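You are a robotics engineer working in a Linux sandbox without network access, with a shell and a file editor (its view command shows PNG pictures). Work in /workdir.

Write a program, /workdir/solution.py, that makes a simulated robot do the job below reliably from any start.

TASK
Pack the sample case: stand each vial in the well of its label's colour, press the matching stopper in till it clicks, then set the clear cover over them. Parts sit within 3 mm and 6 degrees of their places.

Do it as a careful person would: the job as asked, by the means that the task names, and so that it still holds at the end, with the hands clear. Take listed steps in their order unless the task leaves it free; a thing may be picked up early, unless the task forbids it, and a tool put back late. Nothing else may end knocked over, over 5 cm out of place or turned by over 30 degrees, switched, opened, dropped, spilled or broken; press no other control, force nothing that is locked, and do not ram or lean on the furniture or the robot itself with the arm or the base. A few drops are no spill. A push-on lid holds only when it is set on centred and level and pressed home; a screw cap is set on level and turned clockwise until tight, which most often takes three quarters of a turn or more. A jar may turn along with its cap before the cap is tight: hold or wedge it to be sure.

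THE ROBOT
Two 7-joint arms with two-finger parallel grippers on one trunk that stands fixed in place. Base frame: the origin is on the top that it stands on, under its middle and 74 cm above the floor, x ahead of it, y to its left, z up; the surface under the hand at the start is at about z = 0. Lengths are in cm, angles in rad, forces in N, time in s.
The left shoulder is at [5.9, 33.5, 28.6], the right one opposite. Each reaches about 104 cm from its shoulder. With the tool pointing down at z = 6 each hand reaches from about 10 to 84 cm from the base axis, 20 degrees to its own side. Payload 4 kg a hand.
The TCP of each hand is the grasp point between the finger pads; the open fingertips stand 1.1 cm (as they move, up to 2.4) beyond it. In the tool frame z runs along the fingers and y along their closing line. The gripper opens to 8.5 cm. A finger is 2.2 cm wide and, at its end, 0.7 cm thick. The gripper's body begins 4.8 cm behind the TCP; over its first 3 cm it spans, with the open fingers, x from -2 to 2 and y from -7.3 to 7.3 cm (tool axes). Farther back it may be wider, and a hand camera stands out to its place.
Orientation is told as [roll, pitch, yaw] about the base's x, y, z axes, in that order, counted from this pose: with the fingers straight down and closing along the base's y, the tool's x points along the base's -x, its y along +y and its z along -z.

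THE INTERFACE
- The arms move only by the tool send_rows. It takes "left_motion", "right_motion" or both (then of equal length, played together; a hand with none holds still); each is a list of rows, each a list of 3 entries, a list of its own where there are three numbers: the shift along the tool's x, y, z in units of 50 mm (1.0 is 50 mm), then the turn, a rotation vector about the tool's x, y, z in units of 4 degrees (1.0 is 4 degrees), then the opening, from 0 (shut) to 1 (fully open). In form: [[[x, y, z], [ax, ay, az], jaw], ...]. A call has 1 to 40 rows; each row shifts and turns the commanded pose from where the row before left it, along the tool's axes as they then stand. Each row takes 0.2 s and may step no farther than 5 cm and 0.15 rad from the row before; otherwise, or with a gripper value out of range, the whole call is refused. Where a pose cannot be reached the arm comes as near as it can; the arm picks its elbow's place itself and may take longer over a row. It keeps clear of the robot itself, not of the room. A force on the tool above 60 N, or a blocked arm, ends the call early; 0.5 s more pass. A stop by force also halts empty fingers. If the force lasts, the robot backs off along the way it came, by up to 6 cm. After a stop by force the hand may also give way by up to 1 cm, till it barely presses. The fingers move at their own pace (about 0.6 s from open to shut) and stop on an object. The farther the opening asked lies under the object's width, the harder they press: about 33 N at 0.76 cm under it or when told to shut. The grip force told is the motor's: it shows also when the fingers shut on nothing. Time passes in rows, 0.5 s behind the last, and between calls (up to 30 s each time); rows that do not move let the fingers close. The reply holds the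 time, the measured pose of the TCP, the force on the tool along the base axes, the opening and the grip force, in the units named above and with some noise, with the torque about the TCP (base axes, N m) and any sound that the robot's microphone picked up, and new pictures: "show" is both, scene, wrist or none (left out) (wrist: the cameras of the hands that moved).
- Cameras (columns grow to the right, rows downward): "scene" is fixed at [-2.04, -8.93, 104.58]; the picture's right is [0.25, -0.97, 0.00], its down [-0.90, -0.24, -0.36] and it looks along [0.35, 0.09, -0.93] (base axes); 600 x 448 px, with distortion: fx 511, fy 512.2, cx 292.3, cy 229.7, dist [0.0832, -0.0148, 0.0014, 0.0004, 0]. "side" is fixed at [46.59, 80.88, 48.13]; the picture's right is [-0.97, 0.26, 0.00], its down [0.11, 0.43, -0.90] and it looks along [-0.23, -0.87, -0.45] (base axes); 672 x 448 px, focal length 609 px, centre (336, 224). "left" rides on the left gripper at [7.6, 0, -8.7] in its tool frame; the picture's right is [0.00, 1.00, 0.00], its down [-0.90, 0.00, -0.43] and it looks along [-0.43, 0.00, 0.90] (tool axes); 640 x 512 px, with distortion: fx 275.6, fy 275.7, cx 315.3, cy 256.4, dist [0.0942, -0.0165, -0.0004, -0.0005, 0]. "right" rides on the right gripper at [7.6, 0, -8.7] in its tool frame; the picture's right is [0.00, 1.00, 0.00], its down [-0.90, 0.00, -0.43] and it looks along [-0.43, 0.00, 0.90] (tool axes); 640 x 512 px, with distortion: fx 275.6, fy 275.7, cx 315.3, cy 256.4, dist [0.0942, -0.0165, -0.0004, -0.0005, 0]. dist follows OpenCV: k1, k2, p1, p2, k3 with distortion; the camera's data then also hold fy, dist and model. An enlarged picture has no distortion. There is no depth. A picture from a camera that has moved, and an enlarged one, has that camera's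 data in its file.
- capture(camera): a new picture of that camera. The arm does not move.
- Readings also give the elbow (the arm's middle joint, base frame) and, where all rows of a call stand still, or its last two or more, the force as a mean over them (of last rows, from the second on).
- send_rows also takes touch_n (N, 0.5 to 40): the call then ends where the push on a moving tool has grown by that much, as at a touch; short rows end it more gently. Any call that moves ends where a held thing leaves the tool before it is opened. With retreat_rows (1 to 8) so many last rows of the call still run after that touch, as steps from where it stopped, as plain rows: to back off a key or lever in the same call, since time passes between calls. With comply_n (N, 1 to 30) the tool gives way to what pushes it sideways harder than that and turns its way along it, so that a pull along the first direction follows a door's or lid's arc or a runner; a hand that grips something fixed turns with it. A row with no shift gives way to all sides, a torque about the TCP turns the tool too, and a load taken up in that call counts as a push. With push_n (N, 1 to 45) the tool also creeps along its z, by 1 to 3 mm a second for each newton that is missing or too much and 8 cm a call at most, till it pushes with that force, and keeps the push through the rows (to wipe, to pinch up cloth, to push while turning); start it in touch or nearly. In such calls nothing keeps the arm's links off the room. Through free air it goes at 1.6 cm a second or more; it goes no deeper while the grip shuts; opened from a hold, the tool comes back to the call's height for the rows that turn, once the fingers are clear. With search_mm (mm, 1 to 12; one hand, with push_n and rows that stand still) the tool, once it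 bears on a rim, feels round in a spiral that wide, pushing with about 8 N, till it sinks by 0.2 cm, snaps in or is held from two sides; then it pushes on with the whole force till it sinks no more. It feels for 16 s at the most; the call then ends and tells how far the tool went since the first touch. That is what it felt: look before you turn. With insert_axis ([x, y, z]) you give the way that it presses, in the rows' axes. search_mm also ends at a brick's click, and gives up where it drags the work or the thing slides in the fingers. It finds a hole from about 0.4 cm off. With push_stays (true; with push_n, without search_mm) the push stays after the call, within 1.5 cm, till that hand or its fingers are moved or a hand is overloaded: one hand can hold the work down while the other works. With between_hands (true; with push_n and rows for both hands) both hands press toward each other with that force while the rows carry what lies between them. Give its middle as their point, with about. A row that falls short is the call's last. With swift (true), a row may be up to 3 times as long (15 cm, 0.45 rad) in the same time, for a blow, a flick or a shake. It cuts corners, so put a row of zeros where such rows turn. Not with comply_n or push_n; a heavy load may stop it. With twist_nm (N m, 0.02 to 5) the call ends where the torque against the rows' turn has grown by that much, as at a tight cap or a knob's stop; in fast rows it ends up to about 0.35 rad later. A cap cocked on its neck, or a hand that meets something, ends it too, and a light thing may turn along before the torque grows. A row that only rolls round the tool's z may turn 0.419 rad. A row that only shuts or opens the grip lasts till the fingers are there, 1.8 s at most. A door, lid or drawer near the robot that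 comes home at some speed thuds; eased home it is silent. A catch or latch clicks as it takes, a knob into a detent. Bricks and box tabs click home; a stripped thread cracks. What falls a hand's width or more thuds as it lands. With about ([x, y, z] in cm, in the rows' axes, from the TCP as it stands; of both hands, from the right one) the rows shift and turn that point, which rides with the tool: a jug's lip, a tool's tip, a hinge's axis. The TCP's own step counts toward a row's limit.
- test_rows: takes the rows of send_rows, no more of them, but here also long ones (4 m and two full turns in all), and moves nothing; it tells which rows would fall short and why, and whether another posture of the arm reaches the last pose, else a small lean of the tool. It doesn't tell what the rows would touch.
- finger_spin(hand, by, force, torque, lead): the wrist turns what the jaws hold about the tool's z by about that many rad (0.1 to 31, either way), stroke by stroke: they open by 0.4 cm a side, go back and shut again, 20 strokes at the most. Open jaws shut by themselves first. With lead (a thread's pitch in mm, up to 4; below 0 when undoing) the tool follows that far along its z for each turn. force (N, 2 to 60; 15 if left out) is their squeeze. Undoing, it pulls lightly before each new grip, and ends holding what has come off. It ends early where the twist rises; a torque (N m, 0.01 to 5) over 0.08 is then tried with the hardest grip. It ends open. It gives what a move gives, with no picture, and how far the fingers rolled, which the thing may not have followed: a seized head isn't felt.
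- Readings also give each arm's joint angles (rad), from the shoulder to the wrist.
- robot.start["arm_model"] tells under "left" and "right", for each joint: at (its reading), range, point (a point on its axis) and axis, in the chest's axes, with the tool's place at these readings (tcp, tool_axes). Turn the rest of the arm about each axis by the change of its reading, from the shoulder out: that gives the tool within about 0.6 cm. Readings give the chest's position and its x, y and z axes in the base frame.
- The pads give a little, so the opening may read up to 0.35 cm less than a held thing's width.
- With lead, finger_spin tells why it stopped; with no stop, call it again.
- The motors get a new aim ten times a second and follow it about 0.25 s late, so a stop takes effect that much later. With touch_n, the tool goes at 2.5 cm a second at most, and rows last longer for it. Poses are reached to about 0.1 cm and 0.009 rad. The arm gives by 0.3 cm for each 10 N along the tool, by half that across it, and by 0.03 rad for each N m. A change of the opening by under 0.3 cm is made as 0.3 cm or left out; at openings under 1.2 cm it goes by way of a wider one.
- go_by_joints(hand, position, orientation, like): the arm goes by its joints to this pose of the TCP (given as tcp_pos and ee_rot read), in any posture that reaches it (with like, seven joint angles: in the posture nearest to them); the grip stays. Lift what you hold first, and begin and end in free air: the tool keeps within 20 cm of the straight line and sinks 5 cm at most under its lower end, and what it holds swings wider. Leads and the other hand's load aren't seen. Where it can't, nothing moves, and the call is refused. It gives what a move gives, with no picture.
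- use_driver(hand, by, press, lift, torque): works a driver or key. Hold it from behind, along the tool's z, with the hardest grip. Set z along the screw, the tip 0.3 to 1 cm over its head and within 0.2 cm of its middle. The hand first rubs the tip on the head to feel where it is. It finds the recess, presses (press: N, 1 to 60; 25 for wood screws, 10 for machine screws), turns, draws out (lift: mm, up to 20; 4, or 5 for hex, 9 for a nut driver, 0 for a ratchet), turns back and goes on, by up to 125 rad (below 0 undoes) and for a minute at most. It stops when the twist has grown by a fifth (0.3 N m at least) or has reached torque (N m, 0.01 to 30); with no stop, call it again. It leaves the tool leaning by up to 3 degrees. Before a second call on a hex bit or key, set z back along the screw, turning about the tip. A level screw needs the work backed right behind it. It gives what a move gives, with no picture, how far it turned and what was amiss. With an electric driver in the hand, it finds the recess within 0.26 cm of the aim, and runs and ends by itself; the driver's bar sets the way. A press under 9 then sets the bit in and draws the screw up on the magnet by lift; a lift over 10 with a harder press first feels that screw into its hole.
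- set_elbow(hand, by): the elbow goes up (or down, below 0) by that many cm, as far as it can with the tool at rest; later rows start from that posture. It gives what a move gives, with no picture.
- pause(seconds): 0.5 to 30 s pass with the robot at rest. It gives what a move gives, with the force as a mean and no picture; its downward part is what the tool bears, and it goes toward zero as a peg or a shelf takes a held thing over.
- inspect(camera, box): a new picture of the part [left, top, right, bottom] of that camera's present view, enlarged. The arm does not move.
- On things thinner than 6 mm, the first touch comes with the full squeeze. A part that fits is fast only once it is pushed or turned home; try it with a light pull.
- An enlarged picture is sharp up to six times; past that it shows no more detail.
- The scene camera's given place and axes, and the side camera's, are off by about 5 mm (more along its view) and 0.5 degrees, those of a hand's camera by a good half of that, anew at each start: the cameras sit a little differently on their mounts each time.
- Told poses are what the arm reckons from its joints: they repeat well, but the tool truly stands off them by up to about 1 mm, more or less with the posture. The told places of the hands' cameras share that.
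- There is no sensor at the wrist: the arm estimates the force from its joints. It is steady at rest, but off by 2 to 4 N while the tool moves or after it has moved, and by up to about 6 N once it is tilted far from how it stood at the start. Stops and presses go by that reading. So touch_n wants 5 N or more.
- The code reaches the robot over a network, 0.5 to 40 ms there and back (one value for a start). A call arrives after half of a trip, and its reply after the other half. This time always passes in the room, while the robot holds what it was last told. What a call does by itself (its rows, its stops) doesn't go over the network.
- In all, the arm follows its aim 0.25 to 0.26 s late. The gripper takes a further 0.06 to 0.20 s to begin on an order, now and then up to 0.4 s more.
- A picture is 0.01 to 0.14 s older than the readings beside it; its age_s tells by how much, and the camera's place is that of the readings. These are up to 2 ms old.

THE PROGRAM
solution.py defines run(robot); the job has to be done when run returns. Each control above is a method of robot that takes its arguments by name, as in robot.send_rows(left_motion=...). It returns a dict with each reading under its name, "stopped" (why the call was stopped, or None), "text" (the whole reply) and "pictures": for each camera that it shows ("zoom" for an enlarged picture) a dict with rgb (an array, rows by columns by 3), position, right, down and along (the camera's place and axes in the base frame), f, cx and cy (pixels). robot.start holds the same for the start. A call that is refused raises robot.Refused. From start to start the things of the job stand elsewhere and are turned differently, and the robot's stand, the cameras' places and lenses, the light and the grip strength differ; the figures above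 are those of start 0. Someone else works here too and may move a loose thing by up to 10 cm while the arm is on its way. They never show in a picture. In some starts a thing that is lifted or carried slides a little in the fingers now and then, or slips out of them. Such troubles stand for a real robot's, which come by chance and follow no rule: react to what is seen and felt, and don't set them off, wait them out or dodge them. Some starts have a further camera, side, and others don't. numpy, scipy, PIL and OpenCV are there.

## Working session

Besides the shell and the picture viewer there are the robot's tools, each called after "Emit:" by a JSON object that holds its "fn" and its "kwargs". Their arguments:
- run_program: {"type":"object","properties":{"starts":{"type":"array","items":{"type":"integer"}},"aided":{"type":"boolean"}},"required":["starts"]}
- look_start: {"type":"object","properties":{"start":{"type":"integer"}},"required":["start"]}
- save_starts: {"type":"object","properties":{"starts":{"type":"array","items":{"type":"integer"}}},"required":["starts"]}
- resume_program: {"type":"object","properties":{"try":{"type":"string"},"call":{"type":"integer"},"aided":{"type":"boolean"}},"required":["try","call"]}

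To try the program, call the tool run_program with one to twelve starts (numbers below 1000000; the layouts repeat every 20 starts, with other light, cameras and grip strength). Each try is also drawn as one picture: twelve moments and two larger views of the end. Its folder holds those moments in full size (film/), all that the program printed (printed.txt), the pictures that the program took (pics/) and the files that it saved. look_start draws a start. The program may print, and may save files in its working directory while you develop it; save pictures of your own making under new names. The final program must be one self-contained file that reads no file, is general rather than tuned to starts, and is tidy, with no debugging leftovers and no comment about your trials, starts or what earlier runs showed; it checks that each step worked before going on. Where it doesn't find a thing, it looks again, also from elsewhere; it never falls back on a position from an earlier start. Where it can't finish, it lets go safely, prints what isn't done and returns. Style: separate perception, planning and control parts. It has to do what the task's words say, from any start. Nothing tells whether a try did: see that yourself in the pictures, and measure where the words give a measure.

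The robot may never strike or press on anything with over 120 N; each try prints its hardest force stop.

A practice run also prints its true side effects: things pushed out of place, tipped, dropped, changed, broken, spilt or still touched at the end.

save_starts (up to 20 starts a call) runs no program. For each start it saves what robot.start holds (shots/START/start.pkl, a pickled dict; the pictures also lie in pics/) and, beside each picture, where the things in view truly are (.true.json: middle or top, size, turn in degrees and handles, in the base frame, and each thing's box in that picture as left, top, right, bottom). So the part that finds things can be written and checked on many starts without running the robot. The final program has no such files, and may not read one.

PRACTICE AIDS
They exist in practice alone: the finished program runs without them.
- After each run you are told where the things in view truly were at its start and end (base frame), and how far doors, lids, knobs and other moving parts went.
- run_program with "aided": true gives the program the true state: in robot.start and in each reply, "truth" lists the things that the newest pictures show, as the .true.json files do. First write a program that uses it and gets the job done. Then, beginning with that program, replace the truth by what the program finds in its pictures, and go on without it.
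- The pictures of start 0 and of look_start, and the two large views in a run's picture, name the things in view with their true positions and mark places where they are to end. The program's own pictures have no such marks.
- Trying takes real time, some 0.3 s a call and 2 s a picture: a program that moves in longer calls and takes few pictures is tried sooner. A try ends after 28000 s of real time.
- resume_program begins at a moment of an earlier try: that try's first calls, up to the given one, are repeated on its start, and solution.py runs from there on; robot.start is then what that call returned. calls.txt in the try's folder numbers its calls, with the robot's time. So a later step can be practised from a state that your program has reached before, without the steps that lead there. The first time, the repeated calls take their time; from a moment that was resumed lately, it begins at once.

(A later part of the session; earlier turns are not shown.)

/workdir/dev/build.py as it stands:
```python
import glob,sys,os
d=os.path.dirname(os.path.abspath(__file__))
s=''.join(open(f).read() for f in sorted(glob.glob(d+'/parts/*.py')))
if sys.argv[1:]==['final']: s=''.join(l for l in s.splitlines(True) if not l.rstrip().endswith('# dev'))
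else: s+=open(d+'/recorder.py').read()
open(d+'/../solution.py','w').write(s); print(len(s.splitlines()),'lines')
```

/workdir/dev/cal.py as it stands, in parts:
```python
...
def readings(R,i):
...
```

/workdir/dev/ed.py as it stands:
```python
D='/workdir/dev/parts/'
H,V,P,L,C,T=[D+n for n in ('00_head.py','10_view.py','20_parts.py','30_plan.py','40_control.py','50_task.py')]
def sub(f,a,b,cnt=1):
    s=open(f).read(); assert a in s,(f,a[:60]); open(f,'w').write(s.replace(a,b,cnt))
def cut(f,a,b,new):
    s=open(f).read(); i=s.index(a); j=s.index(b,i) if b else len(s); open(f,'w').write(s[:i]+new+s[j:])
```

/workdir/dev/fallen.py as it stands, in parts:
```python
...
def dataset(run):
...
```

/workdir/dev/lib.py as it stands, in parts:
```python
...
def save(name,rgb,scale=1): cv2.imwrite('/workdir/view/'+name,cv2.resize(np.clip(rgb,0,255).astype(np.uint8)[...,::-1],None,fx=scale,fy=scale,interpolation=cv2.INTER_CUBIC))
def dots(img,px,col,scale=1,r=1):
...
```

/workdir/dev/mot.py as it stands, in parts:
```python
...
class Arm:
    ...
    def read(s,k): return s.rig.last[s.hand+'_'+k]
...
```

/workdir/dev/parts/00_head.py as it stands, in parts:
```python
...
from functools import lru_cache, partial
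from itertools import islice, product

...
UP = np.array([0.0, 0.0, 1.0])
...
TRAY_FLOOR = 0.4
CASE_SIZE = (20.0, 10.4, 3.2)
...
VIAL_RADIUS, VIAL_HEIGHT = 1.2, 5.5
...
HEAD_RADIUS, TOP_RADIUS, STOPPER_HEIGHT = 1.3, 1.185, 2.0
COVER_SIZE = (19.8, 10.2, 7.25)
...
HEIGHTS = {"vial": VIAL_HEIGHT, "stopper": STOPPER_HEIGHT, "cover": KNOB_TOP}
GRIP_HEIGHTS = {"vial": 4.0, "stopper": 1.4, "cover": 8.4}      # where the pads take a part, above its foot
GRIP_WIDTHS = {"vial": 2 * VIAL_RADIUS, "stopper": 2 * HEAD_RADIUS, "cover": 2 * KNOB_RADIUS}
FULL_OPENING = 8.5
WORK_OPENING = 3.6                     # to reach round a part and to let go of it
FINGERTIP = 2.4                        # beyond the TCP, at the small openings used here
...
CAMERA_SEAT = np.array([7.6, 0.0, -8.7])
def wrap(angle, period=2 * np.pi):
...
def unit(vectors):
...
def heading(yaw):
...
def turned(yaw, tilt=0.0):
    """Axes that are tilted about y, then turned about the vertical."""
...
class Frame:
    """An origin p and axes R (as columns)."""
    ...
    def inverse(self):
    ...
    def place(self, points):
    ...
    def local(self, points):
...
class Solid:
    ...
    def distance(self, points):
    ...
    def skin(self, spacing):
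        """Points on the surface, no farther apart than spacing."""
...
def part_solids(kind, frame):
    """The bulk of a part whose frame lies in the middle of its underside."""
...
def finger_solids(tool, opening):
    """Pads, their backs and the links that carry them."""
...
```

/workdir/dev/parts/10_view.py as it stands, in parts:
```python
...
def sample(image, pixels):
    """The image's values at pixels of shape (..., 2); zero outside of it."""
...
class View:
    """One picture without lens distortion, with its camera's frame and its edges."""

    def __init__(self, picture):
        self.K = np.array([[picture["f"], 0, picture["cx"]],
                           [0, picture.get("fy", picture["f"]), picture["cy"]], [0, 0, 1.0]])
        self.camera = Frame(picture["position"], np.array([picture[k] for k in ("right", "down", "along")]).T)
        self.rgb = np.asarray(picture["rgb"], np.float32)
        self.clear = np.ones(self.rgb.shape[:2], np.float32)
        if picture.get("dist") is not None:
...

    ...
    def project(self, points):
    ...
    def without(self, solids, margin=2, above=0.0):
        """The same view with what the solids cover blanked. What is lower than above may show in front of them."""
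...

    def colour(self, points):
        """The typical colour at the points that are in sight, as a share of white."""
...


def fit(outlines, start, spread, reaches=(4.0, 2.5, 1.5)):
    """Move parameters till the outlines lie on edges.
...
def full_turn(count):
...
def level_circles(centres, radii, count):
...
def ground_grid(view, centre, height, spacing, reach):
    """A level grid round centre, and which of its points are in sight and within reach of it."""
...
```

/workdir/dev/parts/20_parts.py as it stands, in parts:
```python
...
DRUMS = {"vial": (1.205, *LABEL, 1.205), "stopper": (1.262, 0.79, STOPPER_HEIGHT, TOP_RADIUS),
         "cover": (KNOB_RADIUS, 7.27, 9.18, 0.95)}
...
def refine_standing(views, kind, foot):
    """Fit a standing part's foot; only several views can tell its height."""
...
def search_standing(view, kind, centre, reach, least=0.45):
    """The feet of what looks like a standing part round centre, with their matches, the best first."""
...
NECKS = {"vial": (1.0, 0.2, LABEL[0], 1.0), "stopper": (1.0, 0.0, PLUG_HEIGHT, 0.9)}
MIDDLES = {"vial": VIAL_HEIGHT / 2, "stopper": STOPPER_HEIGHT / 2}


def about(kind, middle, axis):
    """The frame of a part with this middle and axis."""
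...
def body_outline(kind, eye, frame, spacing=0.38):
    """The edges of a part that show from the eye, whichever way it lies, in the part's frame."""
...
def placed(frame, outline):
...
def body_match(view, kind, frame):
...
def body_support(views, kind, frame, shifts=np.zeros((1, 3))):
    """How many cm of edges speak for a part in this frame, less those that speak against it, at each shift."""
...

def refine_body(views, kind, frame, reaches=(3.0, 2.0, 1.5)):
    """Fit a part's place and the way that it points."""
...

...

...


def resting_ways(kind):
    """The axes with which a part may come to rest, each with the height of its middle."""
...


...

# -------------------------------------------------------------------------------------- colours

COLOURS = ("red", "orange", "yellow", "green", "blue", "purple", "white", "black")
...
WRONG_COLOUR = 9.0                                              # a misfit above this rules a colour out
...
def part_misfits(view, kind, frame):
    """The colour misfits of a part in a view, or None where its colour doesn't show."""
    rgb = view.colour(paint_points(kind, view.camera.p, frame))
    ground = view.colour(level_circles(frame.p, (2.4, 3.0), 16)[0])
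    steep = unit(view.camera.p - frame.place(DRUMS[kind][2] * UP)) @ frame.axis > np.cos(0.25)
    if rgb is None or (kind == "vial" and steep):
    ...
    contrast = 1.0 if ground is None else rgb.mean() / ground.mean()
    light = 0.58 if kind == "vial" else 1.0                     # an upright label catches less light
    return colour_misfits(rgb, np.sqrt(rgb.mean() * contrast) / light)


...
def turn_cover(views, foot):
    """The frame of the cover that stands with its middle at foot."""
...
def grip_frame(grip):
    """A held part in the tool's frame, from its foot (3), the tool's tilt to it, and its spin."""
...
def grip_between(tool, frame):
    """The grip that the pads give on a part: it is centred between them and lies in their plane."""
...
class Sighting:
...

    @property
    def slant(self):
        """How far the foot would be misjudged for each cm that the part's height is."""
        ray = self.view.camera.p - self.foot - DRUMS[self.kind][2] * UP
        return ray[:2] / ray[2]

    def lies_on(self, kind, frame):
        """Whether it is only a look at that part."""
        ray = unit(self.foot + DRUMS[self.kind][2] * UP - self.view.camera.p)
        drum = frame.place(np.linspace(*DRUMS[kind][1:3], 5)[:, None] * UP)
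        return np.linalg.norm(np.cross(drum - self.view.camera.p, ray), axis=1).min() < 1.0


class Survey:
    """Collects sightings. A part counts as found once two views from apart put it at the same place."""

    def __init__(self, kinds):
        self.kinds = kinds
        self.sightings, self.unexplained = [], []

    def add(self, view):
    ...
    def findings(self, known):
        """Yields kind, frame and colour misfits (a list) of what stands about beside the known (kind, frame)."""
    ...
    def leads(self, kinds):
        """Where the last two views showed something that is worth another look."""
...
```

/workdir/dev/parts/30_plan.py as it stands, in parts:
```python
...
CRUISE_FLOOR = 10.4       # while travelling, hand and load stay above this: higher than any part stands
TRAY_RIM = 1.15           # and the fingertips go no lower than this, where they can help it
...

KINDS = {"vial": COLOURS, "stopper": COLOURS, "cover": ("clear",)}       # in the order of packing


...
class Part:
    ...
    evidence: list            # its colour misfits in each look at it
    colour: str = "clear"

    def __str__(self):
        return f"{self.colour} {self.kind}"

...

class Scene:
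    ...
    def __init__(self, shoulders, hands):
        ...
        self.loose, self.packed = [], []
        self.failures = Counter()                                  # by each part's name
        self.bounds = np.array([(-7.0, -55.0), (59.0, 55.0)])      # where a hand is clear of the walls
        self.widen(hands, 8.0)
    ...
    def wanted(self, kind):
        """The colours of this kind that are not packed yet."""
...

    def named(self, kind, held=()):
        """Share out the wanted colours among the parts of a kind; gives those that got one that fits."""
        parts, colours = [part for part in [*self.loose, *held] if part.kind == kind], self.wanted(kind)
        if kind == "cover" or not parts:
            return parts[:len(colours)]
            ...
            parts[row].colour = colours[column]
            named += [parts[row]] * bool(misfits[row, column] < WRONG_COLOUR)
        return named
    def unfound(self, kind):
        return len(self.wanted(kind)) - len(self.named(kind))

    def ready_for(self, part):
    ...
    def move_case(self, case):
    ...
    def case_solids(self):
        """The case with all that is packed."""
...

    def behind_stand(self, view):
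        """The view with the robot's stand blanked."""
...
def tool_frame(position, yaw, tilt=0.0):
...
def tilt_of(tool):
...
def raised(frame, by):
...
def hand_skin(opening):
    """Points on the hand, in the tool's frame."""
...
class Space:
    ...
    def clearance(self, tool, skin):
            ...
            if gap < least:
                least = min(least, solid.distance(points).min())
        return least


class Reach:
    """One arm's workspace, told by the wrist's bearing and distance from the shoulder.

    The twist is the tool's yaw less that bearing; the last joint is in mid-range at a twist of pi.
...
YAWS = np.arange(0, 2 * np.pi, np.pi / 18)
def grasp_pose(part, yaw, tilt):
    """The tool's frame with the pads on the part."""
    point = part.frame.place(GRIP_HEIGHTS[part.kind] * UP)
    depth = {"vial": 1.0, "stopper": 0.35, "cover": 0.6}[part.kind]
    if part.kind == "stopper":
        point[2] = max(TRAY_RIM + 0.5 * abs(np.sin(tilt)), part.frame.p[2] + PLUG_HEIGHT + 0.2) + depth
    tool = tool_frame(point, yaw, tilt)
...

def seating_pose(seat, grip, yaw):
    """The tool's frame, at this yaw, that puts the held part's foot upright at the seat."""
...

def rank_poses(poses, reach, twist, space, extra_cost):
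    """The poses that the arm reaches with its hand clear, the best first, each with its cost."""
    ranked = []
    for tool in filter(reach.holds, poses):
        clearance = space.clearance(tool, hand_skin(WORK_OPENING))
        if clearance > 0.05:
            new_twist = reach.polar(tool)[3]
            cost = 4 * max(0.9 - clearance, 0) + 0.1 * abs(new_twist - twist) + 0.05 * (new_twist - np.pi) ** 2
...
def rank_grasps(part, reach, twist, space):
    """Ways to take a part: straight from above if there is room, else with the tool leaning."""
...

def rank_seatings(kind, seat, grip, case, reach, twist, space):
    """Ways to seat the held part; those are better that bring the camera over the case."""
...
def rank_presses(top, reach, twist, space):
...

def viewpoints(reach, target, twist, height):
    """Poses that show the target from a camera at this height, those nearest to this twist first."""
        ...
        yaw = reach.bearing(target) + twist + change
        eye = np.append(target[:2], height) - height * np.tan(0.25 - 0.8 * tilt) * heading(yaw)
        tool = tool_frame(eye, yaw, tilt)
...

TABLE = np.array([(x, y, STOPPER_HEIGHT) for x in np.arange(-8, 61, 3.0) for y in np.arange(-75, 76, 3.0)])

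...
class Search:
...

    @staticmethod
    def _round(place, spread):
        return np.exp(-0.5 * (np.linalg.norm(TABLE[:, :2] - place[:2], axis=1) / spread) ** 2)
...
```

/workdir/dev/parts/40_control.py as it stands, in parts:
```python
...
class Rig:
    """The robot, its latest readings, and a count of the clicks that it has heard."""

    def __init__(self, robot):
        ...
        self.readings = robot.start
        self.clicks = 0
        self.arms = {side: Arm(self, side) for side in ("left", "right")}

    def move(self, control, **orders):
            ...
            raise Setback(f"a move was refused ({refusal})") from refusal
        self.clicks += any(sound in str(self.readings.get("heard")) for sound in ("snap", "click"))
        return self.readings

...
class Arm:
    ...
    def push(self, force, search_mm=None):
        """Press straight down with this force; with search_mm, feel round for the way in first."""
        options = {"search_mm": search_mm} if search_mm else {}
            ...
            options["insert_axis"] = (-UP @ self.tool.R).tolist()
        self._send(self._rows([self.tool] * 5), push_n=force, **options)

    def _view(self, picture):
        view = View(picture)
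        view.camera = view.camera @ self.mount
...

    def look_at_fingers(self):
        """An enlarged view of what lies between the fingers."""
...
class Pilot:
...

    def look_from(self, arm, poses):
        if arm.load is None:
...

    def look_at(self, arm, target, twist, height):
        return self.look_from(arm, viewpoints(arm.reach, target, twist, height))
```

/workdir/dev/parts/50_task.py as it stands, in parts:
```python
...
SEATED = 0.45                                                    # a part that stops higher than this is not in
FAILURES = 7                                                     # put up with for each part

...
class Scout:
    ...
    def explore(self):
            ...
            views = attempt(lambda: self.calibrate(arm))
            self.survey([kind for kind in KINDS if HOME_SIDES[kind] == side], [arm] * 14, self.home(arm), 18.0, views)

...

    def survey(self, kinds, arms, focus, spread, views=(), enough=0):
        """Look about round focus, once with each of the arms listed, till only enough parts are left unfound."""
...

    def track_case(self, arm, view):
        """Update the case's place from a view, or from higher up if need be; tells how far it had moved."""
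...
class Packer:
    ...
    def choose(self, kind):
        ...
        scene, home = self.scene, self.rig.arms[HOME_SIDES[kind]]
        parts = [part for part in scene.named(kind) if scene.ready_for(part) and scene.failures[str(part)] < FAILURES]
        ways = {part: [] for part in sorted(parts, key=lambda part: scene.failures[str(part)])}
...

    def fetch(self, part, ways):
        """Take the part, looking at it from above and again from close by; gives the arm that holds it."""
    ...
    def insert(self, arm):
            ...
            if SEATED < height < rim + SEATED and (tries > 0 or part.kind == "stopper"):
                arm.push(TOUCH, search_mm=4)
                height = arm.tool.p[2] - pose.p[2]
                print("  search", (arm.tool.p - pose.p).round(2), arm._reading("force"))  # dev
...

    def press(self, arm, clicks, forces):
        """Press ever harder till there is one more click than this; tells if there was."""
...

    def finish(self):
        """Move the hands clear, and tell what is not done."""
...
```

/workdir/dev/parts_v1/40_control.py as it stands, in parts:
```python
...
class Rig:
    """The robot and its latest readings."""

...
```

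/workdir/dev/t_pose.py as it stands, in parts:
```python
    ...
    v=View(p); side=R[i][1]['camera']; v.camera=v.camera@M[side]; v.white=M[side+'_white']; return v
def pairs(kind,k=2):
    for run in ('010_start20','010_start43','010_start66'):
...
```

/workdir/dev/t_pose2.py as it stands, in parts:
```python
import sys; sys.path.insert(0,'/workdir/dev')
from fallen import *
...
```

```bash
cd /workdir; cat > /tmp/e.py <<'E'
import sys; sys.path.insert(0,'/workdir/dev')
from ed import *
# ---- perception
sub(V,'''    def __init__(self, picture):
        self.K = np.array([[picture["f"], 0, picture["cx"]],
                           [0, picture.get("fy", picture["f"]), picture["cy"]], [0, 0, 1.0]])
''','''    def __init__(self, picture, scale=1.0):
        self.K = np.array([[picture["f"], 0, picture["cx"]],
                           [0, picture.get("fy", picture["f"]), picture["cy"]], [0, 0, 1.0]])
        self.K = np.array([[scale, 0, (scale - 1) / 2], [0, scale, (scale - 1) / 2], [0, 0, 1]]) @ self.K
''')
sub(V,'''        self.rgb = np.asarray(picture["rgb"], np.float32)
''','''        self.rgb = cv2.resize(np.float32(picture["rgb"]), None, fx=scale, fy=scale, interpolation=cv2.INTER_AREA)
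''')
sub(V,'''    def colour(self, points):''','''    def is_bare(self, places, radius):
        """Whether the surface round each place shows no edge."""
        strength = cv2.dilate(np.sqrt((self.gx ** 2 + self.gy ** 2).sum(2)), np.ones((5, 5)))
        pixels = self.project(level_circles(places, np.linspace(0.5, radius, 4), 40)[0])
        return ((sample(strength, pixels) < 0.45) & (sample(self.clear, pixels) > 0.99)).all(-1)

    def colour(self, points):''')
cut(P,'def refine_body(','def resting_ways','''def refine_body(views, kind, frame, height_spread=0.1):
    """Fit a part's place and the way that it points."""
    middle = frame @ Frame(MIDDLES[kind] * UP)

    def moved(q):
        axes = middle.R @ Rotation.from_rotvec((*q[3:], 0.0)).as_matrix()
        return Frame(middle.p + q[:3] - MIDDLES[kind] * axes[:, 2], axes)

    def outlines(q):
        return [(view, *placed(moved(q), shape)) for view, shape in zip(views, shapes)]

    shapes = [body_outline(kind, view.camera.p, frame, 0.15) for view in views]
    return moved(fit(outlines, np.zeros(5), (0.5, 0.5, height_spread, 0.2, 0.2), (3.0, 2.0, 1.5)))


''')
cut(P,'def resting_ways','# -------------------------------------------------------------------------------------- colours','''def resting_height(kind, axis):
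    """How high a part's middle is over what it rests on."""
    return MIDDLES[kind] if abs(axis[2]) > 0.7 else GRIP_WIDTHS[kind] / 2


def leaning_axes(leans, count):
    return [np.sin(lean) * heading(yaw) + np.cos(lean) * UP for lean in leans for yaw in full_turn(count)]


def best_posture(views, kind, middle):
    """The frame of the part that is about at middle, whichever way it points, and its support."""
    steps = np.linspace(-0.75, 0.75, 11)
    shifts = np.array(list(product(steps, steps, steps[1:-1:2])))
    rough = []
    for axis in [UP, -UP] + leaning_axes((1.25, 1.57), 30) + leaning_axes((0.4, 0.8, 1.9, 2.3, 2.7), 12):
        frame = about(kind, middle, axis)
        support = body_support(views, kind, frame, shifts)
        rough.append((support.max(), Frame(frame.p + shifts[support.argmax()], frame.R)))
    rough.sort(key=lambda entry: -entry[0])
    frames = [refine_body(views, kind, frame, 0.5) for _, frame in rough[:14]]
    return max(((frame, body_support(views, kind, frame)[0]) for frame in frames), key=lambda entry: entry[1])


def search_bodies(view, kind, floor):
    """The frames of what looks like a part in any posture, the best first; floor(places) tells what it rests on."""
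    grid, seen = ground_grid(view, view.camera.p, 0.0, 0.25, 29)
    grid[..., 2] = floor(grid)
    axes = [UP, -UP] + leaning_axes((np.pi / 2,), 24 if kind == "vial" else 12)
    scores = np.zeros(seen.shape + (len(axes),), np.float32)
    for row, column in product(range(0, len(grid), 20), repeat=2):
        tile = np.s_[row:row + 20, column:column + 20]
        places = grid[tile][seen[tile]]
        for index, axis in enumerate(axes if len(places) else []):
            frame = about(kind, places.mean(0) + resting_height(kind, axis) * UP, axis)
            points, tangents = placed(frame, body_outline(kind, view.camera.p, frame))
            scores[tile][seen[tile], index] = view.match(points + (places - places.mean(0))[:, None], tangents)
    best = scores.max(-1)
    peaks = (best == ndimage.maximum_filter(best, 7)) & (best > 0.42)
    frames = []
    for peak in np.argwhere(peaks)[np.argsort(-best[peaks])[:40]]:
        axis = axes[scores[tuple(peak)].argmax()]
        frames.append(refine_body([view], kind, about(kind, grid[tuple(peak)] + resting_height(kind, axis) * UP, axis)))
    matches = [body_match(view, kind, frame) for frame in frames]
    return [frames[index] for index in np.argsort(matches)[::-1] if matches[index] > 0.56]


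''')
sub(P,'''    light = 0.58 if kind == "vial" else 1.0                     # an upright label catches less light
''','''    upright = abs(frame.axis[2])
    light = 0.95 - 0.37 * upright if kind == "vial" else 0.85 + 0.15 * upright      # steep faces catch less
''')
sub(P,'''    ground = view.colour(level_circles(frame.p, (2.4, 3.0), 16)[0])
''','''    ground = view.colour(level_circles(frame.p, (2.4, 3.0), 16)[0])
''')
cut(P,'''    def lies_on(self, kind, frame):''','''class Survey:''','''    def lies_on(self, kind, frame):
        """Whether it is only a look at that part."""
        return in_line(self.view, self.foot + DRUMS[self.kind][2] * UP, kind, frame)


def in_line(view, point, kind, frame):
    """Whether the ray to a point meets the drum of a part."""
    drum = frame.place(np.linspace(*DRUMS[kind][1:3], 5)[:, None] * UP)
    return np.linalg.norm(np.cross(drum - view.camera.p, unit(point - view.camera.p)), axis=1).min() < 1.0


''')
# ---- planning
sub(L,'''    @property
    def misfits(self):''','''    @property
    def fallen(self):
        return self.kind != "cover" and self.frame.axis[2] < 0.97

    @property
    def misfits(self):''')
sub(L,'''    colour: str = "clear"
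''','''    colour: str = "clear"
    clicked: bool = False
''')
sub(L,'''        self.failures = Counter()                                  # by each part's name
''','''        self.attempts = Counter()                                  # by each part's name
        self.bare = np.zeros(len(TABLE), bool)                     # where the table has been seen to be flat
''')
sub(L,'misfits[row, column] < WRONG_COLOUR)','misfits[row, column] < 2 * WRONG_COLOUR)')
cut(L,'''    def named(self, kind, held=()):''','''        if kind == "cover" or not parts''','''    def named(self, kind):
        """Share out the wanted colours among the loose parts of a kind; gives those that got one that fits."""
        parts, colours = [part for part in self.loose if part.kind == kind], self.wanted(kind)
''')
sub(L,'''        return len(self.wanted(kind)) - len(self.named(kind))
''','''        """The colours of this kind that are neither packed nor known to stand about."""
        found = [part.colour for part in self.named(kind)]
        return [colour for colour in self.wanted(kind) if colour not in found]

    def forget_unnamed(self, kind):
        named = self.named(kind)
        self.loose = [part for part in self.loose if part.kind != kind or part in named]
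''')
sub(L,'''    def behind_stand(''','''    def floor(self, places):
        """The height of what a fallen part would rest on at these places."""
        height = np.full(places.shape[:-1], TRAY_FLOOR / 2)
        tops = [(self.case, CASE_SIZE)] + [(part.frame, COVER_SIZE) for part in self.loose if part.kind == "cover"]
        for frame, size in tops:
            height[(np.abs(frame.local(places)[..., :2]) < np.array(size[:2]) / 2).all(-1)] = frame.p[2] + size[2]
        return height

    def behind_stand(''')
s=open(L).read()
i=s.index('TABLE = np.array('); j=s.index('\n',i); line=s[i:j]; s=s[:i]+s[j+3:]
s=s.replace('KINDS = {"vial"',line+'\nKINDS = {"vial"'); open(L,'w').write(s)
sub(L,'''                least = min(least, solid.distance(points).min())
        return least
''','''                least = min(least, solid.distance(points).min())
        return least

    def in_sight(self, eye, point):
        ray = point + np.arange(2.0, 14.0, 0.7)[:, None] * unit(eye - point)
        return all(solid.distance(ray).min() > 0.7 for solid in self.solids)
''')
sub(L,'''    point = part.frame.place(GRIP_HEIGHTS[part.kind] * UP)
    depth =''','''    point = part.frame.place(GRIP_HEIGHTS[part.kind] * UP)
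    if part.fallen:
        return pickup_pose(part, point, yaw, tilt)
    depth =''')
cut(L,'def seating_pose(','def rank_poses','''def pickup_pose(part, point, yaw, tilt):
    """The same for a fallen part: the fingertips' lower corner goes down beside it, nearly to the table."""
    underside = min(solid.skin(0.5)[:, 2].min() for solid in part_solids(part.kind, part.frame))
    back = 1.1 * np.cos(tilt) - 0.35 * abs(np.sin(tilt))
    back *= 1 - 0.8 * abs(part.frame.axis[2]) * bool(tilt)
    side = -1.0 if tilt < 0 else 1.0
    corner = np.append(point[:2], max(point[2] - 1.05, underside + 0.2)) + side * back * heading(yaw)
    axes = tool_frame(corner, yaw, tilt).R
    return Frame(corner - axes @ (-1.1 * side, 0.0, FINGERTIP), axes)


def seating_pose(seat, grip, yaw, lean=0.0):
    """The tool's frame, at this yaw, that puts the held part's foot at the seat, upright or with this lean."""
    return Frame(seat.p, turned(yaw, lean) @ turned(grip[4])) @ grip_frame(grip).inverse()


''')
sub(L,'''    ranked = []
    for tool in filter(reach.holds, poses):
        clearance = space.clearance(tool, hand_skin(WORK_OPENING))
        if clearance > 0.05:
''','''    ranked, skin = [], hand_skin(WORK_OPENING)
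    for tool in filter(reach.holds, poses):
        clearance = min(space.clearance(tool, skin), tool.place(skin[skin[:, 2] < -3])[:, 2].min() - TRAY_RIM)
        if clearance > 0.05:
''')
sub(L,'''    ranked = []
    for lean in (0.0, 0.15''','''    if part.fallen:
        return rank_pickups(part, reach, twist, space)
    ranked = []
    for lean in (0.0, 0.15''')
sub(L,'''def rank_seatings(''','''def resting_lean(grip):
    """The lean with which a held part can be set down: upright if possible, else on its side or on its head."""
    return -np.sign(grip[3]) * next(lean for lean in (0.0, np.pi / 2, np.pi) if abs(grip[3]) - lean < 1.06)


def rank_pickups(part, reach, twist, space):
    """Ways to take a fallen part. A tool that leans toward its top can turn it up by a right angle."""
    def work_left(tool):
        return 1.5 + 2.0 * abs(resting_lean(grip_between(tool, part.frame))) + 0.5 * (tilt_of(tool) < -0.1)

    axis = part.frame.axis
    yaws = YAWS[::2] if axis[2] < -0.97 else np.arctan2(axis[1], axis[0]) + np.array([0, np.pi])
    poses = [grasp_pose(part, yaw, tilt) for yaw in yaws for tilt in (0.95, 0.8, -0.62, 0.0)]
    return rank_poses(poses, reach, twist, space, work_left)


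def rank_restings(part, grip, spots, reach, twist, space):
    """Ways to set a fallen part down at a free spot, as far upright as can be and handy to take again."""
    def handiness(tool):
        ways = rank_grasps(Part(part.kind, tool @ grip_frame(grip), []), reach, twist, space) if lean else [(0.0,)]
        return ways[0][0] if ways else 20.0

    lean, ring = resting_lean(grip), level_circles(UP, (2.0, 4.0), 12)[0]
    spots = [spot for spot in spots * (1, 1, 0) if 16 < spot[0] < 48 and space.clearance(Frame(spot), ring) > 1.5]
    spots.sort(key=lambda spot: np.linalg.norm(spot - part.frame.p) + abs(spot[0] - 30))
    poses = []
    for spot, yaw in product(spots[:24:2], YAWS[::3]):
        axis = turned(yaw, lean)[:, 2]
        middle = spot + (TRAY_FLOOR + resting_height(part.kind, axis)) * UP
        poses.append(seating_pose(about(part.kind, middle, axis), grip, yaw, lean))
    return rank_poses(poses, reach, twist, space, handiness)


def rank_seatings(''')
sub(L,'def viewpoints(reach, target, twist, height):','def viewpoints(reach, target, twist, height, slant=0.25):')
sub(L,'np.tan(0.25 - 0.8 * tilt)','np.tan(max(slant, 0.25 - 0.8 * tilt))')
# ---- control
sub(C,'''    def _view(self, picture):
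        view = View(picture)''','''    def _view(self, picture, scale=1.0):
        view = View(picture, scale)''')
sub(C,'''    def look_at_fingers(self):''','''    def look_closely(self, point):
        """An enlarged view of a point, shrunk again to lessen the grain."""
        middle = np.clip(self.foresee(self.tool).project(point), (76, 61), (563, 450)).round()
        reply = self.rig.robot.inspect(camera=self.side, box=[int(v) for v in (*(middle - (75, 60)), *(middle + (75, 60)))])
        return self._view(reply["pictures"]["zoom"], 0.42).without(finger_solids(self.tool, self.opening))

    def look_at_fingers(self):''')
cut(C,'''    def look_from(self, arm, poses):''','''    def look_at(self''','''    def look_from(self, arm, poses, closely_at=None):
        if arm.load is None:
            arm.jaw = FULL_OPENING
        self.travel(arm, poses)
        return self.scene.behind_stand(arm.look() if closely_at is None else arm.look_closely(closely_at))

''')
# ---- task
sub(T,'FAILURES = 7                                                     # put up with for each part','ATTEMPTS = 9                                                     # at each part')
sub(T,'''            self.survey([kind for kind in KINDS if HOME_SIDES[kind] == side], [arm] * 14, self.home(arm), 18.0, views)''','''            self.survey([kind for kind in KINDS if HOME_SIDES[kind] == side], [arm] * 14, self.home(arm), 18.0, views)''')
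cut(T,'    def survey(self, kinds','    def track_case','''    def sweep(self, arms, focus, spread, views=(), leads=list):
        """Yields these views, then one for each arm listed, from where most shows that is unseen round focus."""
        search = Search(focus, spread)

        def more_views():
            for arm in arms:
                order = np.argsort(-search.gains(self.slants[arm], leads()))
                with suppress(Setback):
                    yield self.pilot.look_from(arm, (self.lookouts[arm][index] for index in order))
                    print("  look", arm.side, arm.tool.p.round(), round(arm.twist, 1), round(tilt_of(arm.tool), 2), len(leads()))  # dev

        for view in chain(views, more_views()):
            search.note(view)
            self.scene.bare |= np.isfinite(slants_in(view)[:, 0]) & view.is_bare(TABLE * (1, 1, 0), 3.8)
            yield view

    def survey(self, kinds, arms, focus, spread, views=()):
        """Look about for standing parts till all of these kinds are found."""
        scene = self.scene
        survey = Survey([kind for kind in KINDS if scene.unfound(kind)])
        for view in self.sweep(arms, focus, spread, views, partial(survey.leads, kinds)):
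            survey.add(view.without(scene.case_solids()))
            for finding in survey.findings([(part.kind, part.frame) for part in scene.loose]):
                scene.add(Part(*finding))
                p = scene.loose[-1]; print("found", p.kind, p.frame.p.round(2), round(p.frame.yaw, 3), p.evidence and [(COLOURS[i], round(float(p.misfits[i]), 1)) for i in p.misfits.argsort()[:2]])  # dev
            if not any(map(scene.unfound, kinds)):
                return

    def arm_for(self, kind, place):
        home = self.rig.arms[HOME_SIDES[kind]]
        return home if place[1] * home.sign > -15 else self.rig.other(home)

    def seek(self, kind, near=None):
        """Look for one more part of this kind, in any posture: round a place, or else all over the table."""
        scene, home = self.scene, self.rig.arms[HOME_SIDES[kind]]
        if near is None:
            plan = [home] * 14 + [self.rig.other(home)] * 10, self.home(home), 35.0
        else:
            plan = [self.arm_for(kind, near)] * 7, near, 10.0
        if kind == "cover":
            return self.survey([kind], *plan)
        scene.forget_unnamed(kind)
        missing, examined = scene.unfound(kind), []
        for view in self.sweep(*plan):
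            for middle, misfits in islice(self.strays(view, kind, missing, examined), 3):
                examined.append(middle)
                self.examine(kind, middle, misfits)
                if len(scene.unfound(kind)) < len(missing):
                    return

    def strays(self, view, kind, colours, examined):
        """Yields the middle and the colour misfits of what may be a part of these colours that is not known yet."""
        for frame in search_bodies(view, kind, self.scene.floor):
            middle, misfits = frame.place(MIDDLES[kind] * UP), part_misfits(view, kind, frame)
            drum = frame.place(np.mean(DRUMS[kind][1:3]) * UP)
            known = any(in_line(view, drum, part.kind, part.frame) for part in self.scene.loose + self.scene.packed)
            if known or misfits is None or any(np.linalg.norm(middle - place) < 0.7 for place in examined):
                continue
            if min((misfits[COLOURS.index(colour)] for colour in colours), default=np.inf) < 2 * WRONG_COLOUR:
                print("  stray", middle.round(1), frame.axis.round(2), round(body_match(view, kind, frame), 2))  # dev
                yield middle, misfits

    def examine(self, kind, middle, misfits):
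        """Look closely at a place from three sides, and add the part that is there."""
        arm, space, views = self.arm_for(kind, middle), self.scene.space(), []

        def telling(pose):
            eye = pose.place(CAMERA_SEAT)
            fresh = all(unit(eye - middle) @ unit(view.camera.p - middle) < 0.93 for view in views)
            return fresh and space.in_sight(eye, middle)

        for twist in sorted((1.7, 3.1, 4.5), reverse=arm.twist > np.pi):
            with suppress(Setback):
                poses = filter(telling, viewpoints(arm.reach, middle, twist, 22, slant=0.5))
                views.append(self.pilot.look_from(arm, poses, closely_at=middle))
        frame, support = best_posture(views, kind, middle) if views else (None, 0.0)
        print("  examine", len(views), views and (frame.place(MIDDLES[kind] * UP).round(2), frame.axis.round(2)), round(support, 1))  # dev
        if support > LEAST_SUPPORT:
            evidence = [misfits] + [m for m in (part_misfits(view, kind, frame) for view in views) if m is not None]
            part = Part(kind, frame, evidence)
            part.frame = frame if part.fallen else about(kind, frame.place(MIDDLES[kind] * UP), UP)
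            self.scene.add(part)
            print("found", kind, [(COLOURS[i], round(float(part.misfits[i]), 1)) for i in part.misfits.argsort()[:2]])  # dev

    @staticmethod
    def locate(part, views):
        """Find a loose part again, about where it was, in close views; the last of them is new."""
        view = views[-1]
        if part.fallen:
            frame = refine_body(views, part.kind, part.frame)
            print("  relocate", (frame.p - part.frame.p).round(2), frame.axis.round(2), round(body_match(view, part.kind, frame), 2))  # dev
            if body_match(view, part.kind, frame) < 0.35:
                raise Setback(f"the {part} is not where it was")
            part.frame = Frame(part.frame.p + frame.place(MIDDLES[part.kind] * UP)
                               - part.frame.place(MIDDLES[part.kind] * UP), part.frame.R)
            return
        match, foot = (search_standing(view, part.kind, part.frame.p, 1.0, least=0.35) or [(0.0, part.frame.p)])[0]
        shifted = np.linalg.norm(foot - part.frame.p) > 0.6
        if match < (0.6 if shifted else 0.35):
            raise Setback(f"the {part} is not where it was")
        agreeing = [view] if shifted else views
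        foot = refine_standing(agreeing, part.kind, foot)
        print("  locate", foot.round(2), round(match, 2), len(agreeing))  # dev
        part.frame = turn_cover(agreeing, foot) if part.kind == "cover" else Frame(foot)

''')
sub(H,'from itertools import islice, product','from itertools import chain, islice, product')
sub(P,'''MIDDLES = {"vial": VIAL_HEIGHT / 2, "stopper": STOPPER_HEIGHT / 2}
''','''MIDDLES = {"vial": VIAL_HEIGHT / 2, "stopper": STOPPER_HEIGHT / 2}
LEAST_SUPPORT = 3.8
''')
s=open(T).read().replace('scene.failures[','scene.attempts[').replace('< FAILURES','< ATTEMPTS'); open(T,'w').write(s)
cut(T,'    def fetch(self','''    @staticmethod
    def measure_grip''','''    def fetch(self, arm, part, grasp):
        """Take the part, looking at it from above and again from close by."""
        scene, views = self.scene, []
        scene.loose.remove(part)
        for gap in (3.0 if part.fallen else HEIGHTS[part.kind] - GRIP_HEIGHTS[part.kind] + 1.7, 0.0):
            views.append(scene.behind_stand(arm.look()))
            yaw_before = part.frame.yaw
            self.scout.locate(part, views)
            turn = wrap(part.frame.yaw - yaw_before, np.pi) if part.kind == "cover" else 0.0
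            grasp = grasp_pose(part, grasp.yaw + turn, round(tilt_of(grasp), 3))
            if arm.lower(raised(grasp, gap)) > (0.75 if part.fallen else 0.3):
                raise Setback(f"the hand met something on the way down to the {part}")
        print("  grasp", arm.side, grasp.p.round(2), round(grasp.yaw, 2), round(tilt_of(grasp), 2), round(scene.space().clearance(grasp, hand_skin(WORK_OPENING)), 2), round(arm.tool.p[2] - grasp.p[2], 2))  # dev
        arm.set_jaw(0.0)
        if not arm.grips(part.kind):
            raise Setback(f"the fingers missed the {part}")
        arm.load, arm.grip = part, grip_between(arm.tool, part.frame)
        if not part.fallen:
            self.measure_grip(arm)

''')
cut(T,'    def press(self, arm','    def finish(self)','''    def press(self, arm, part, forces):
        """Press ever harder till the part clicks."""
        for force in forces:
            if not part.clicked:
                part.clicked = arm.push(force)
                print("  push", force, arm.tool.p, arm._reading("force"))  # dev

    def press_from_above(self, arm, part):
        """Press a stopper that stands in its vial home with the shut fingertips; tells if they felt it there."""
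        top = self.scene.seat(part).place((STOPPER_HEIGHT + 0.3) * UP)
        arm.set_jaw(0.0)
        ranked = rank_presses(top, arm.reach, arm.twist, self.scene.space())
        felt = arm.lower(raised(self.pilot.travel(arm, [pose for _, pose in ranked], 2.0), -1.1)) > 0.35
        if felt:
            self.press(arm, part, (26, 33, 40))
        if felt and not part.clicked:
            print(f"No click was heard from the {part}, though it was pressed hard.")
        arm.rise(4.0)
        arm.set_jaw(WORK_OPENING)
        return felt

    def seat(self, arm):
        """Set the held part into its seat and let go."""
        self.insert(arm)
        if arm.load.kind == "stopper":
            self.press(arm, arm.load, (20, 25))
        self.let_go(arm)

    def set_down(self, arm):
        """Put the held part on the table: one that had fallen further upright, any other where it stood."""
        scene, part = self.scene, arm.load
        if part.fallen:
            ranked = rank_restings(part, arm.grip, TABLE[scene.bare], arm.reach, arm.twist, scene.space())
        else:
            ranked = rank_seatings(part.kind, part.frame, arm.grip, scene.case, arm.reach, arm.twist, scene.space())
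        pose = self.pilot.travel(arm, [pose for _, pose in ranked], 2.0)
        short = arm.lower(raised(pose, -1.2))
        print("  set down", pose.p.round(1), round(pose.yaw, 2), round(tilt_of(pose), 2), round(ranked[0][0], 1), round(short - 1.2, 2))  # dev
        self.let_go(arm)

    @staticmethod
    def let_go(arm):
        arm.unload()
        arm.set_jaw(WORK_OPENING)
        arm.rise(5.0)

    # ---------------------------------------------------------------------------------- checks and setbacks

    def is_packed(self, arm, part):
        """Whether a part that has left the hand is in its seat; a stopper is pressed home there if need be."""
        scene = self.scene
        if np.linalg.norm((part.frame.p - scene.seat(part).p)[:2]) > 2.0:
            return False
        scene.packed.append(part)
        scene.move_case(scene.case)
        packed = attempt(lambda: self.scout.sees_seated(arm, part))
        if packed and part.kind == "stopper" and not part.clicked:
            packed = attempt(lambda: self.press_from_above(arm, part))
        if not packed:
            scene.packed.remove(part)
        return packed

    def clear_hands(self):
        """After a setback: empty hands, above all that stands about."""
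        for arm in self.arms:
            if arm.load is not None and arm.grips(arm.load.kind):
                self.set_down(arm)
            arm.unload()
            if arm.jaw < WORK_OPENING:
                arm.set_jaw(WORK_OPENING)
            arm.rise(CRUISE_FLOOR + FINGERTIP - arm.tool.p[2])

    # ---------------------------------------------------------------------------------- the whole job

    def pack(self, kind):
        """Pack all parts of a kind that can be packed."""
        scene = self.scene
        while True:
            choice = self.choose(kind)
            if choice is None and scene.unfound(kind):
                self.scout.seek(kind)
                choice = self.choose(kind)
            if choice is None:
                return
            self.handle(*choice)

    def handle(self, part, ways):
        """Take a part and seat it, or turn it up if it has fallen; then see where it is."""
        scene, arm = self.scene, None
        print(part, self.rig.readings["clock"], round(ways[0][0], 2))  # dev
        scene.attempts[str(part)] += 1
        try:
            arm, grasp = self.approach(part, ways)
            self.fetch(arm, part, grasp)
            (self.set_down if part.fallen else self.seat)(arm)
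        except Setback as setback:
            print(f"Setback: {setback}.")
            attempt(self.clear_hands)
        if part not in scene.loose and not self.is_packed(arm, part):
            self.scout.seek(part.kind, near=part.frame.p)

''')
sub(T,'''                arm.push(TOUCH, search_mm=4)
''','''                part.clicked = arm.push(TOUCH, search_mm=4)
''')
sub(C,'''        """Press straight down with this force; with search_mm, feel round for the way in first."""''','''        """Press straight down with this force; with search_mm, feel round for the way in first. Tells of a click."""''')
sub(C,'''        self._send(self._rows([self.tool] * 5), push_n=force, **options)
''','''        heard = str(self._send(self._rows([self.tool] * 5), push_n=force, **options).get("heard"))
        return "snap" in heard or "click" in heard

    def unload(self):
        """Note that the part leaves the hand, and where."""
        if self.load is not None:
            self.load.frame = self.tool @ grip_frame(self.grip)
        self.load = None
''')
sub(C,'''    """The robot, its latest readings, and a count of the clicks that it has heard."""''','''    """The robot and its latest readings."""''')
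sub(C,'''        self.clicks = 0
''','')
sub(C,'''        self.clicks += any(sound in str(self.readings.get("heard")) for sound in ("snap", "click"))
''','')
E
python3 /tmp/e.py; python3 dev/build.py; cat > dev/t_bare.py <<'E'
import sys; sys.path.insert(0,'/workdir/dev')
from fallen import *
ims=[]
for run in ('010_start20','010_start43','010_start66'):
    far,close,T,case=dataset(run)
    for v in (far['left'][1],far['right'][0]):
        b=np.isfinite(slants_in(v)[:,0])&v.is_bare(TABLE*(1,1,0),3.8); im=big(v,1,1.1); dots(im,v.project((TABLE*(1,1,0))[b]),(255,0,0),1,3); ims.append(cv2.resize(im,None,fx=.65,fy=.65,interpolation=cv2.INTER_AREA))
save('a.png',np.hstack([np.vstack(ims[i:i+2]) for i in (0,2,4)]))
E
python3 dev/t_bare.py; sed -i 's/^def pairs(kind,k=2):/def pairs(kind,k=2):/' dev/t_pose.py; python3 dev/t_pose2.py stopper zoom; python3 dev/t_pose2.py vial zoom
```

```text
1954 lines
20 black  2 true 0 | 0 ev 6.9 up 6.9 d [-0.01 -0.07  0.15] 1.4 
20 yellow 2 true 140 | 138 ev 10.2 up 2.3 d [-0.02 -0.17  0.16] 1.3 
20 green  2 true 180 | 176 ev 8.2 up 5.3 d [-0.01 -0.06  0.05] 1.3 
43 black  2 true 180 | 162 ev 8.5 up 5.7 d [ 0.01 -0.01 -0.32] 1.4 BAD
43 yellow 2 true 180 | 177 ev 10.0 up 3.4 d [-0.    0.06  0.07] 1.4 
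43 green  2 true 90 | 90 ev 5.2 up 0.8 d [0.02 0.07 0.04] 1.4 
43 red st 2 true 180 | 16 ev 7.0 up 5.0 d [-0.18  0.12 -0.31] 1.5 BAD
66 yellow 2 true 151 | 155 ev 8.1 up 1.7 d [ 0.06  0.08 -0.15] 1.3 
66 green  2 true 90 | 90 ev 7.0 up 0.5 d [0.01 0.04 0.04] 1.4 
66 red st 2 true 180 | 177 ev 8.6 up 2.7 d [ 0.07  0.05 -0.08] 1.4 
66 purple 2 true 180 | 176 ev 7.4 up 4.1 d [0.09 0.16 0.03] 1.4 
20 black  2 true 90 | 91 ev 7.6 up -4.1 d [-0.02 -0.09  0.22] 1.8 
20 yellow 2 true 90 | 89 ev 10.3 up -4.9 d [ 0.02 -0.09  0.2 ] 1.8 
20 green  2 true 90 | 89 ev 11.4 up -4.8 d [ 0.01 -0.11  0.15] 1.7 
20 red vi 2 true 90 | 89 ev 8.6 up -4.1 d [-0.03 -0.09  0.13] 1.8 
20 purple 2 true 90 | 89 ev 8.3 up -3.1 d [ 0.01 -0.11  0.09] 1.8 
20 orange 2 true 90 | 89 ev 9.2 up -4.7 d [-0.11 -0.11 -0.03] 1.8 
20 white  2 true 90 | 86 ev 10.6 up -3.1 d [-0.08 -0.08  0.11] 1.8 
20 blue v 2 true 90 | 89 ev 8.6 up -4.0 d [-0.04 -0.09  0.14] 1.7 
43 black  2 true 90 | 89 ev 9.9 up -4.0 d [0.04 0.06 0.01] 1.8 
43 yellow 2 true 90 | 89 ev 10.0 up -3.4 d [0.04 0.08 0.  ] 1.8 
43 green  2 true 90 | 89 ev 9.1 up -4.1 d [-0.06  0.05 -0.06] 1.8 
43 red vi 2 true 90 | 90 ev 7.5 up -3.6 d [ 0.04  0.03 -0.02] 1.8 
43 purple 2 true 90 | 88 ev 8.3 up -3.1 d [-0.01  0.04  0.  ] 1.8 
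43 orange 2 true 90 | 90 ev 11.4 up -3.8 d [0.06 0.07 0.1 ] 1.8 
43 white  2 true 90 | 89 ev 8.8 up -3.1 d [-0.    0.04 -0.11] 1.8 
43 blue v 2 true 90 | 88 ev 8.4 up -3.3 d [0.06 0.04 0.1 ] 1.9 
66 black  2 true 90 | 89 ev 9.2 up -4.4 d [-0.01  0.03  0.05] 1.7 
66 yellow 2 true 90 | 89 ev 11.7 up -5.5 d [-0.04 -0.03  0.02] 1.8 
66 green  2 true 90 | 89 ev 9.9 up -4.3 d [0.03 0.06 0.08] 1.8 
66 red vi 2 true 90 | 89 ev 8.5 up -3.3 d [-0.01  0.04  0.02] 1.8 
66 purple 2 true 90 | 89 ev 10.0 up -3.1 d [-0.03 -0.02  0.03] 1.9 
66 orange 2 true 90 | 89 ev 10.0 up -2.3 d [-0.01 -0.04  0.04] 1.8 
66 white  2 true 90 | 90 ev 8.2 up -4.7 d [-0.    0.04  0.05] 1.9 
66 blue v 2 true 90 | 90 ev 10.1 up -5.1 d [ 0.03  0.01 -0.14] 1.8 
```

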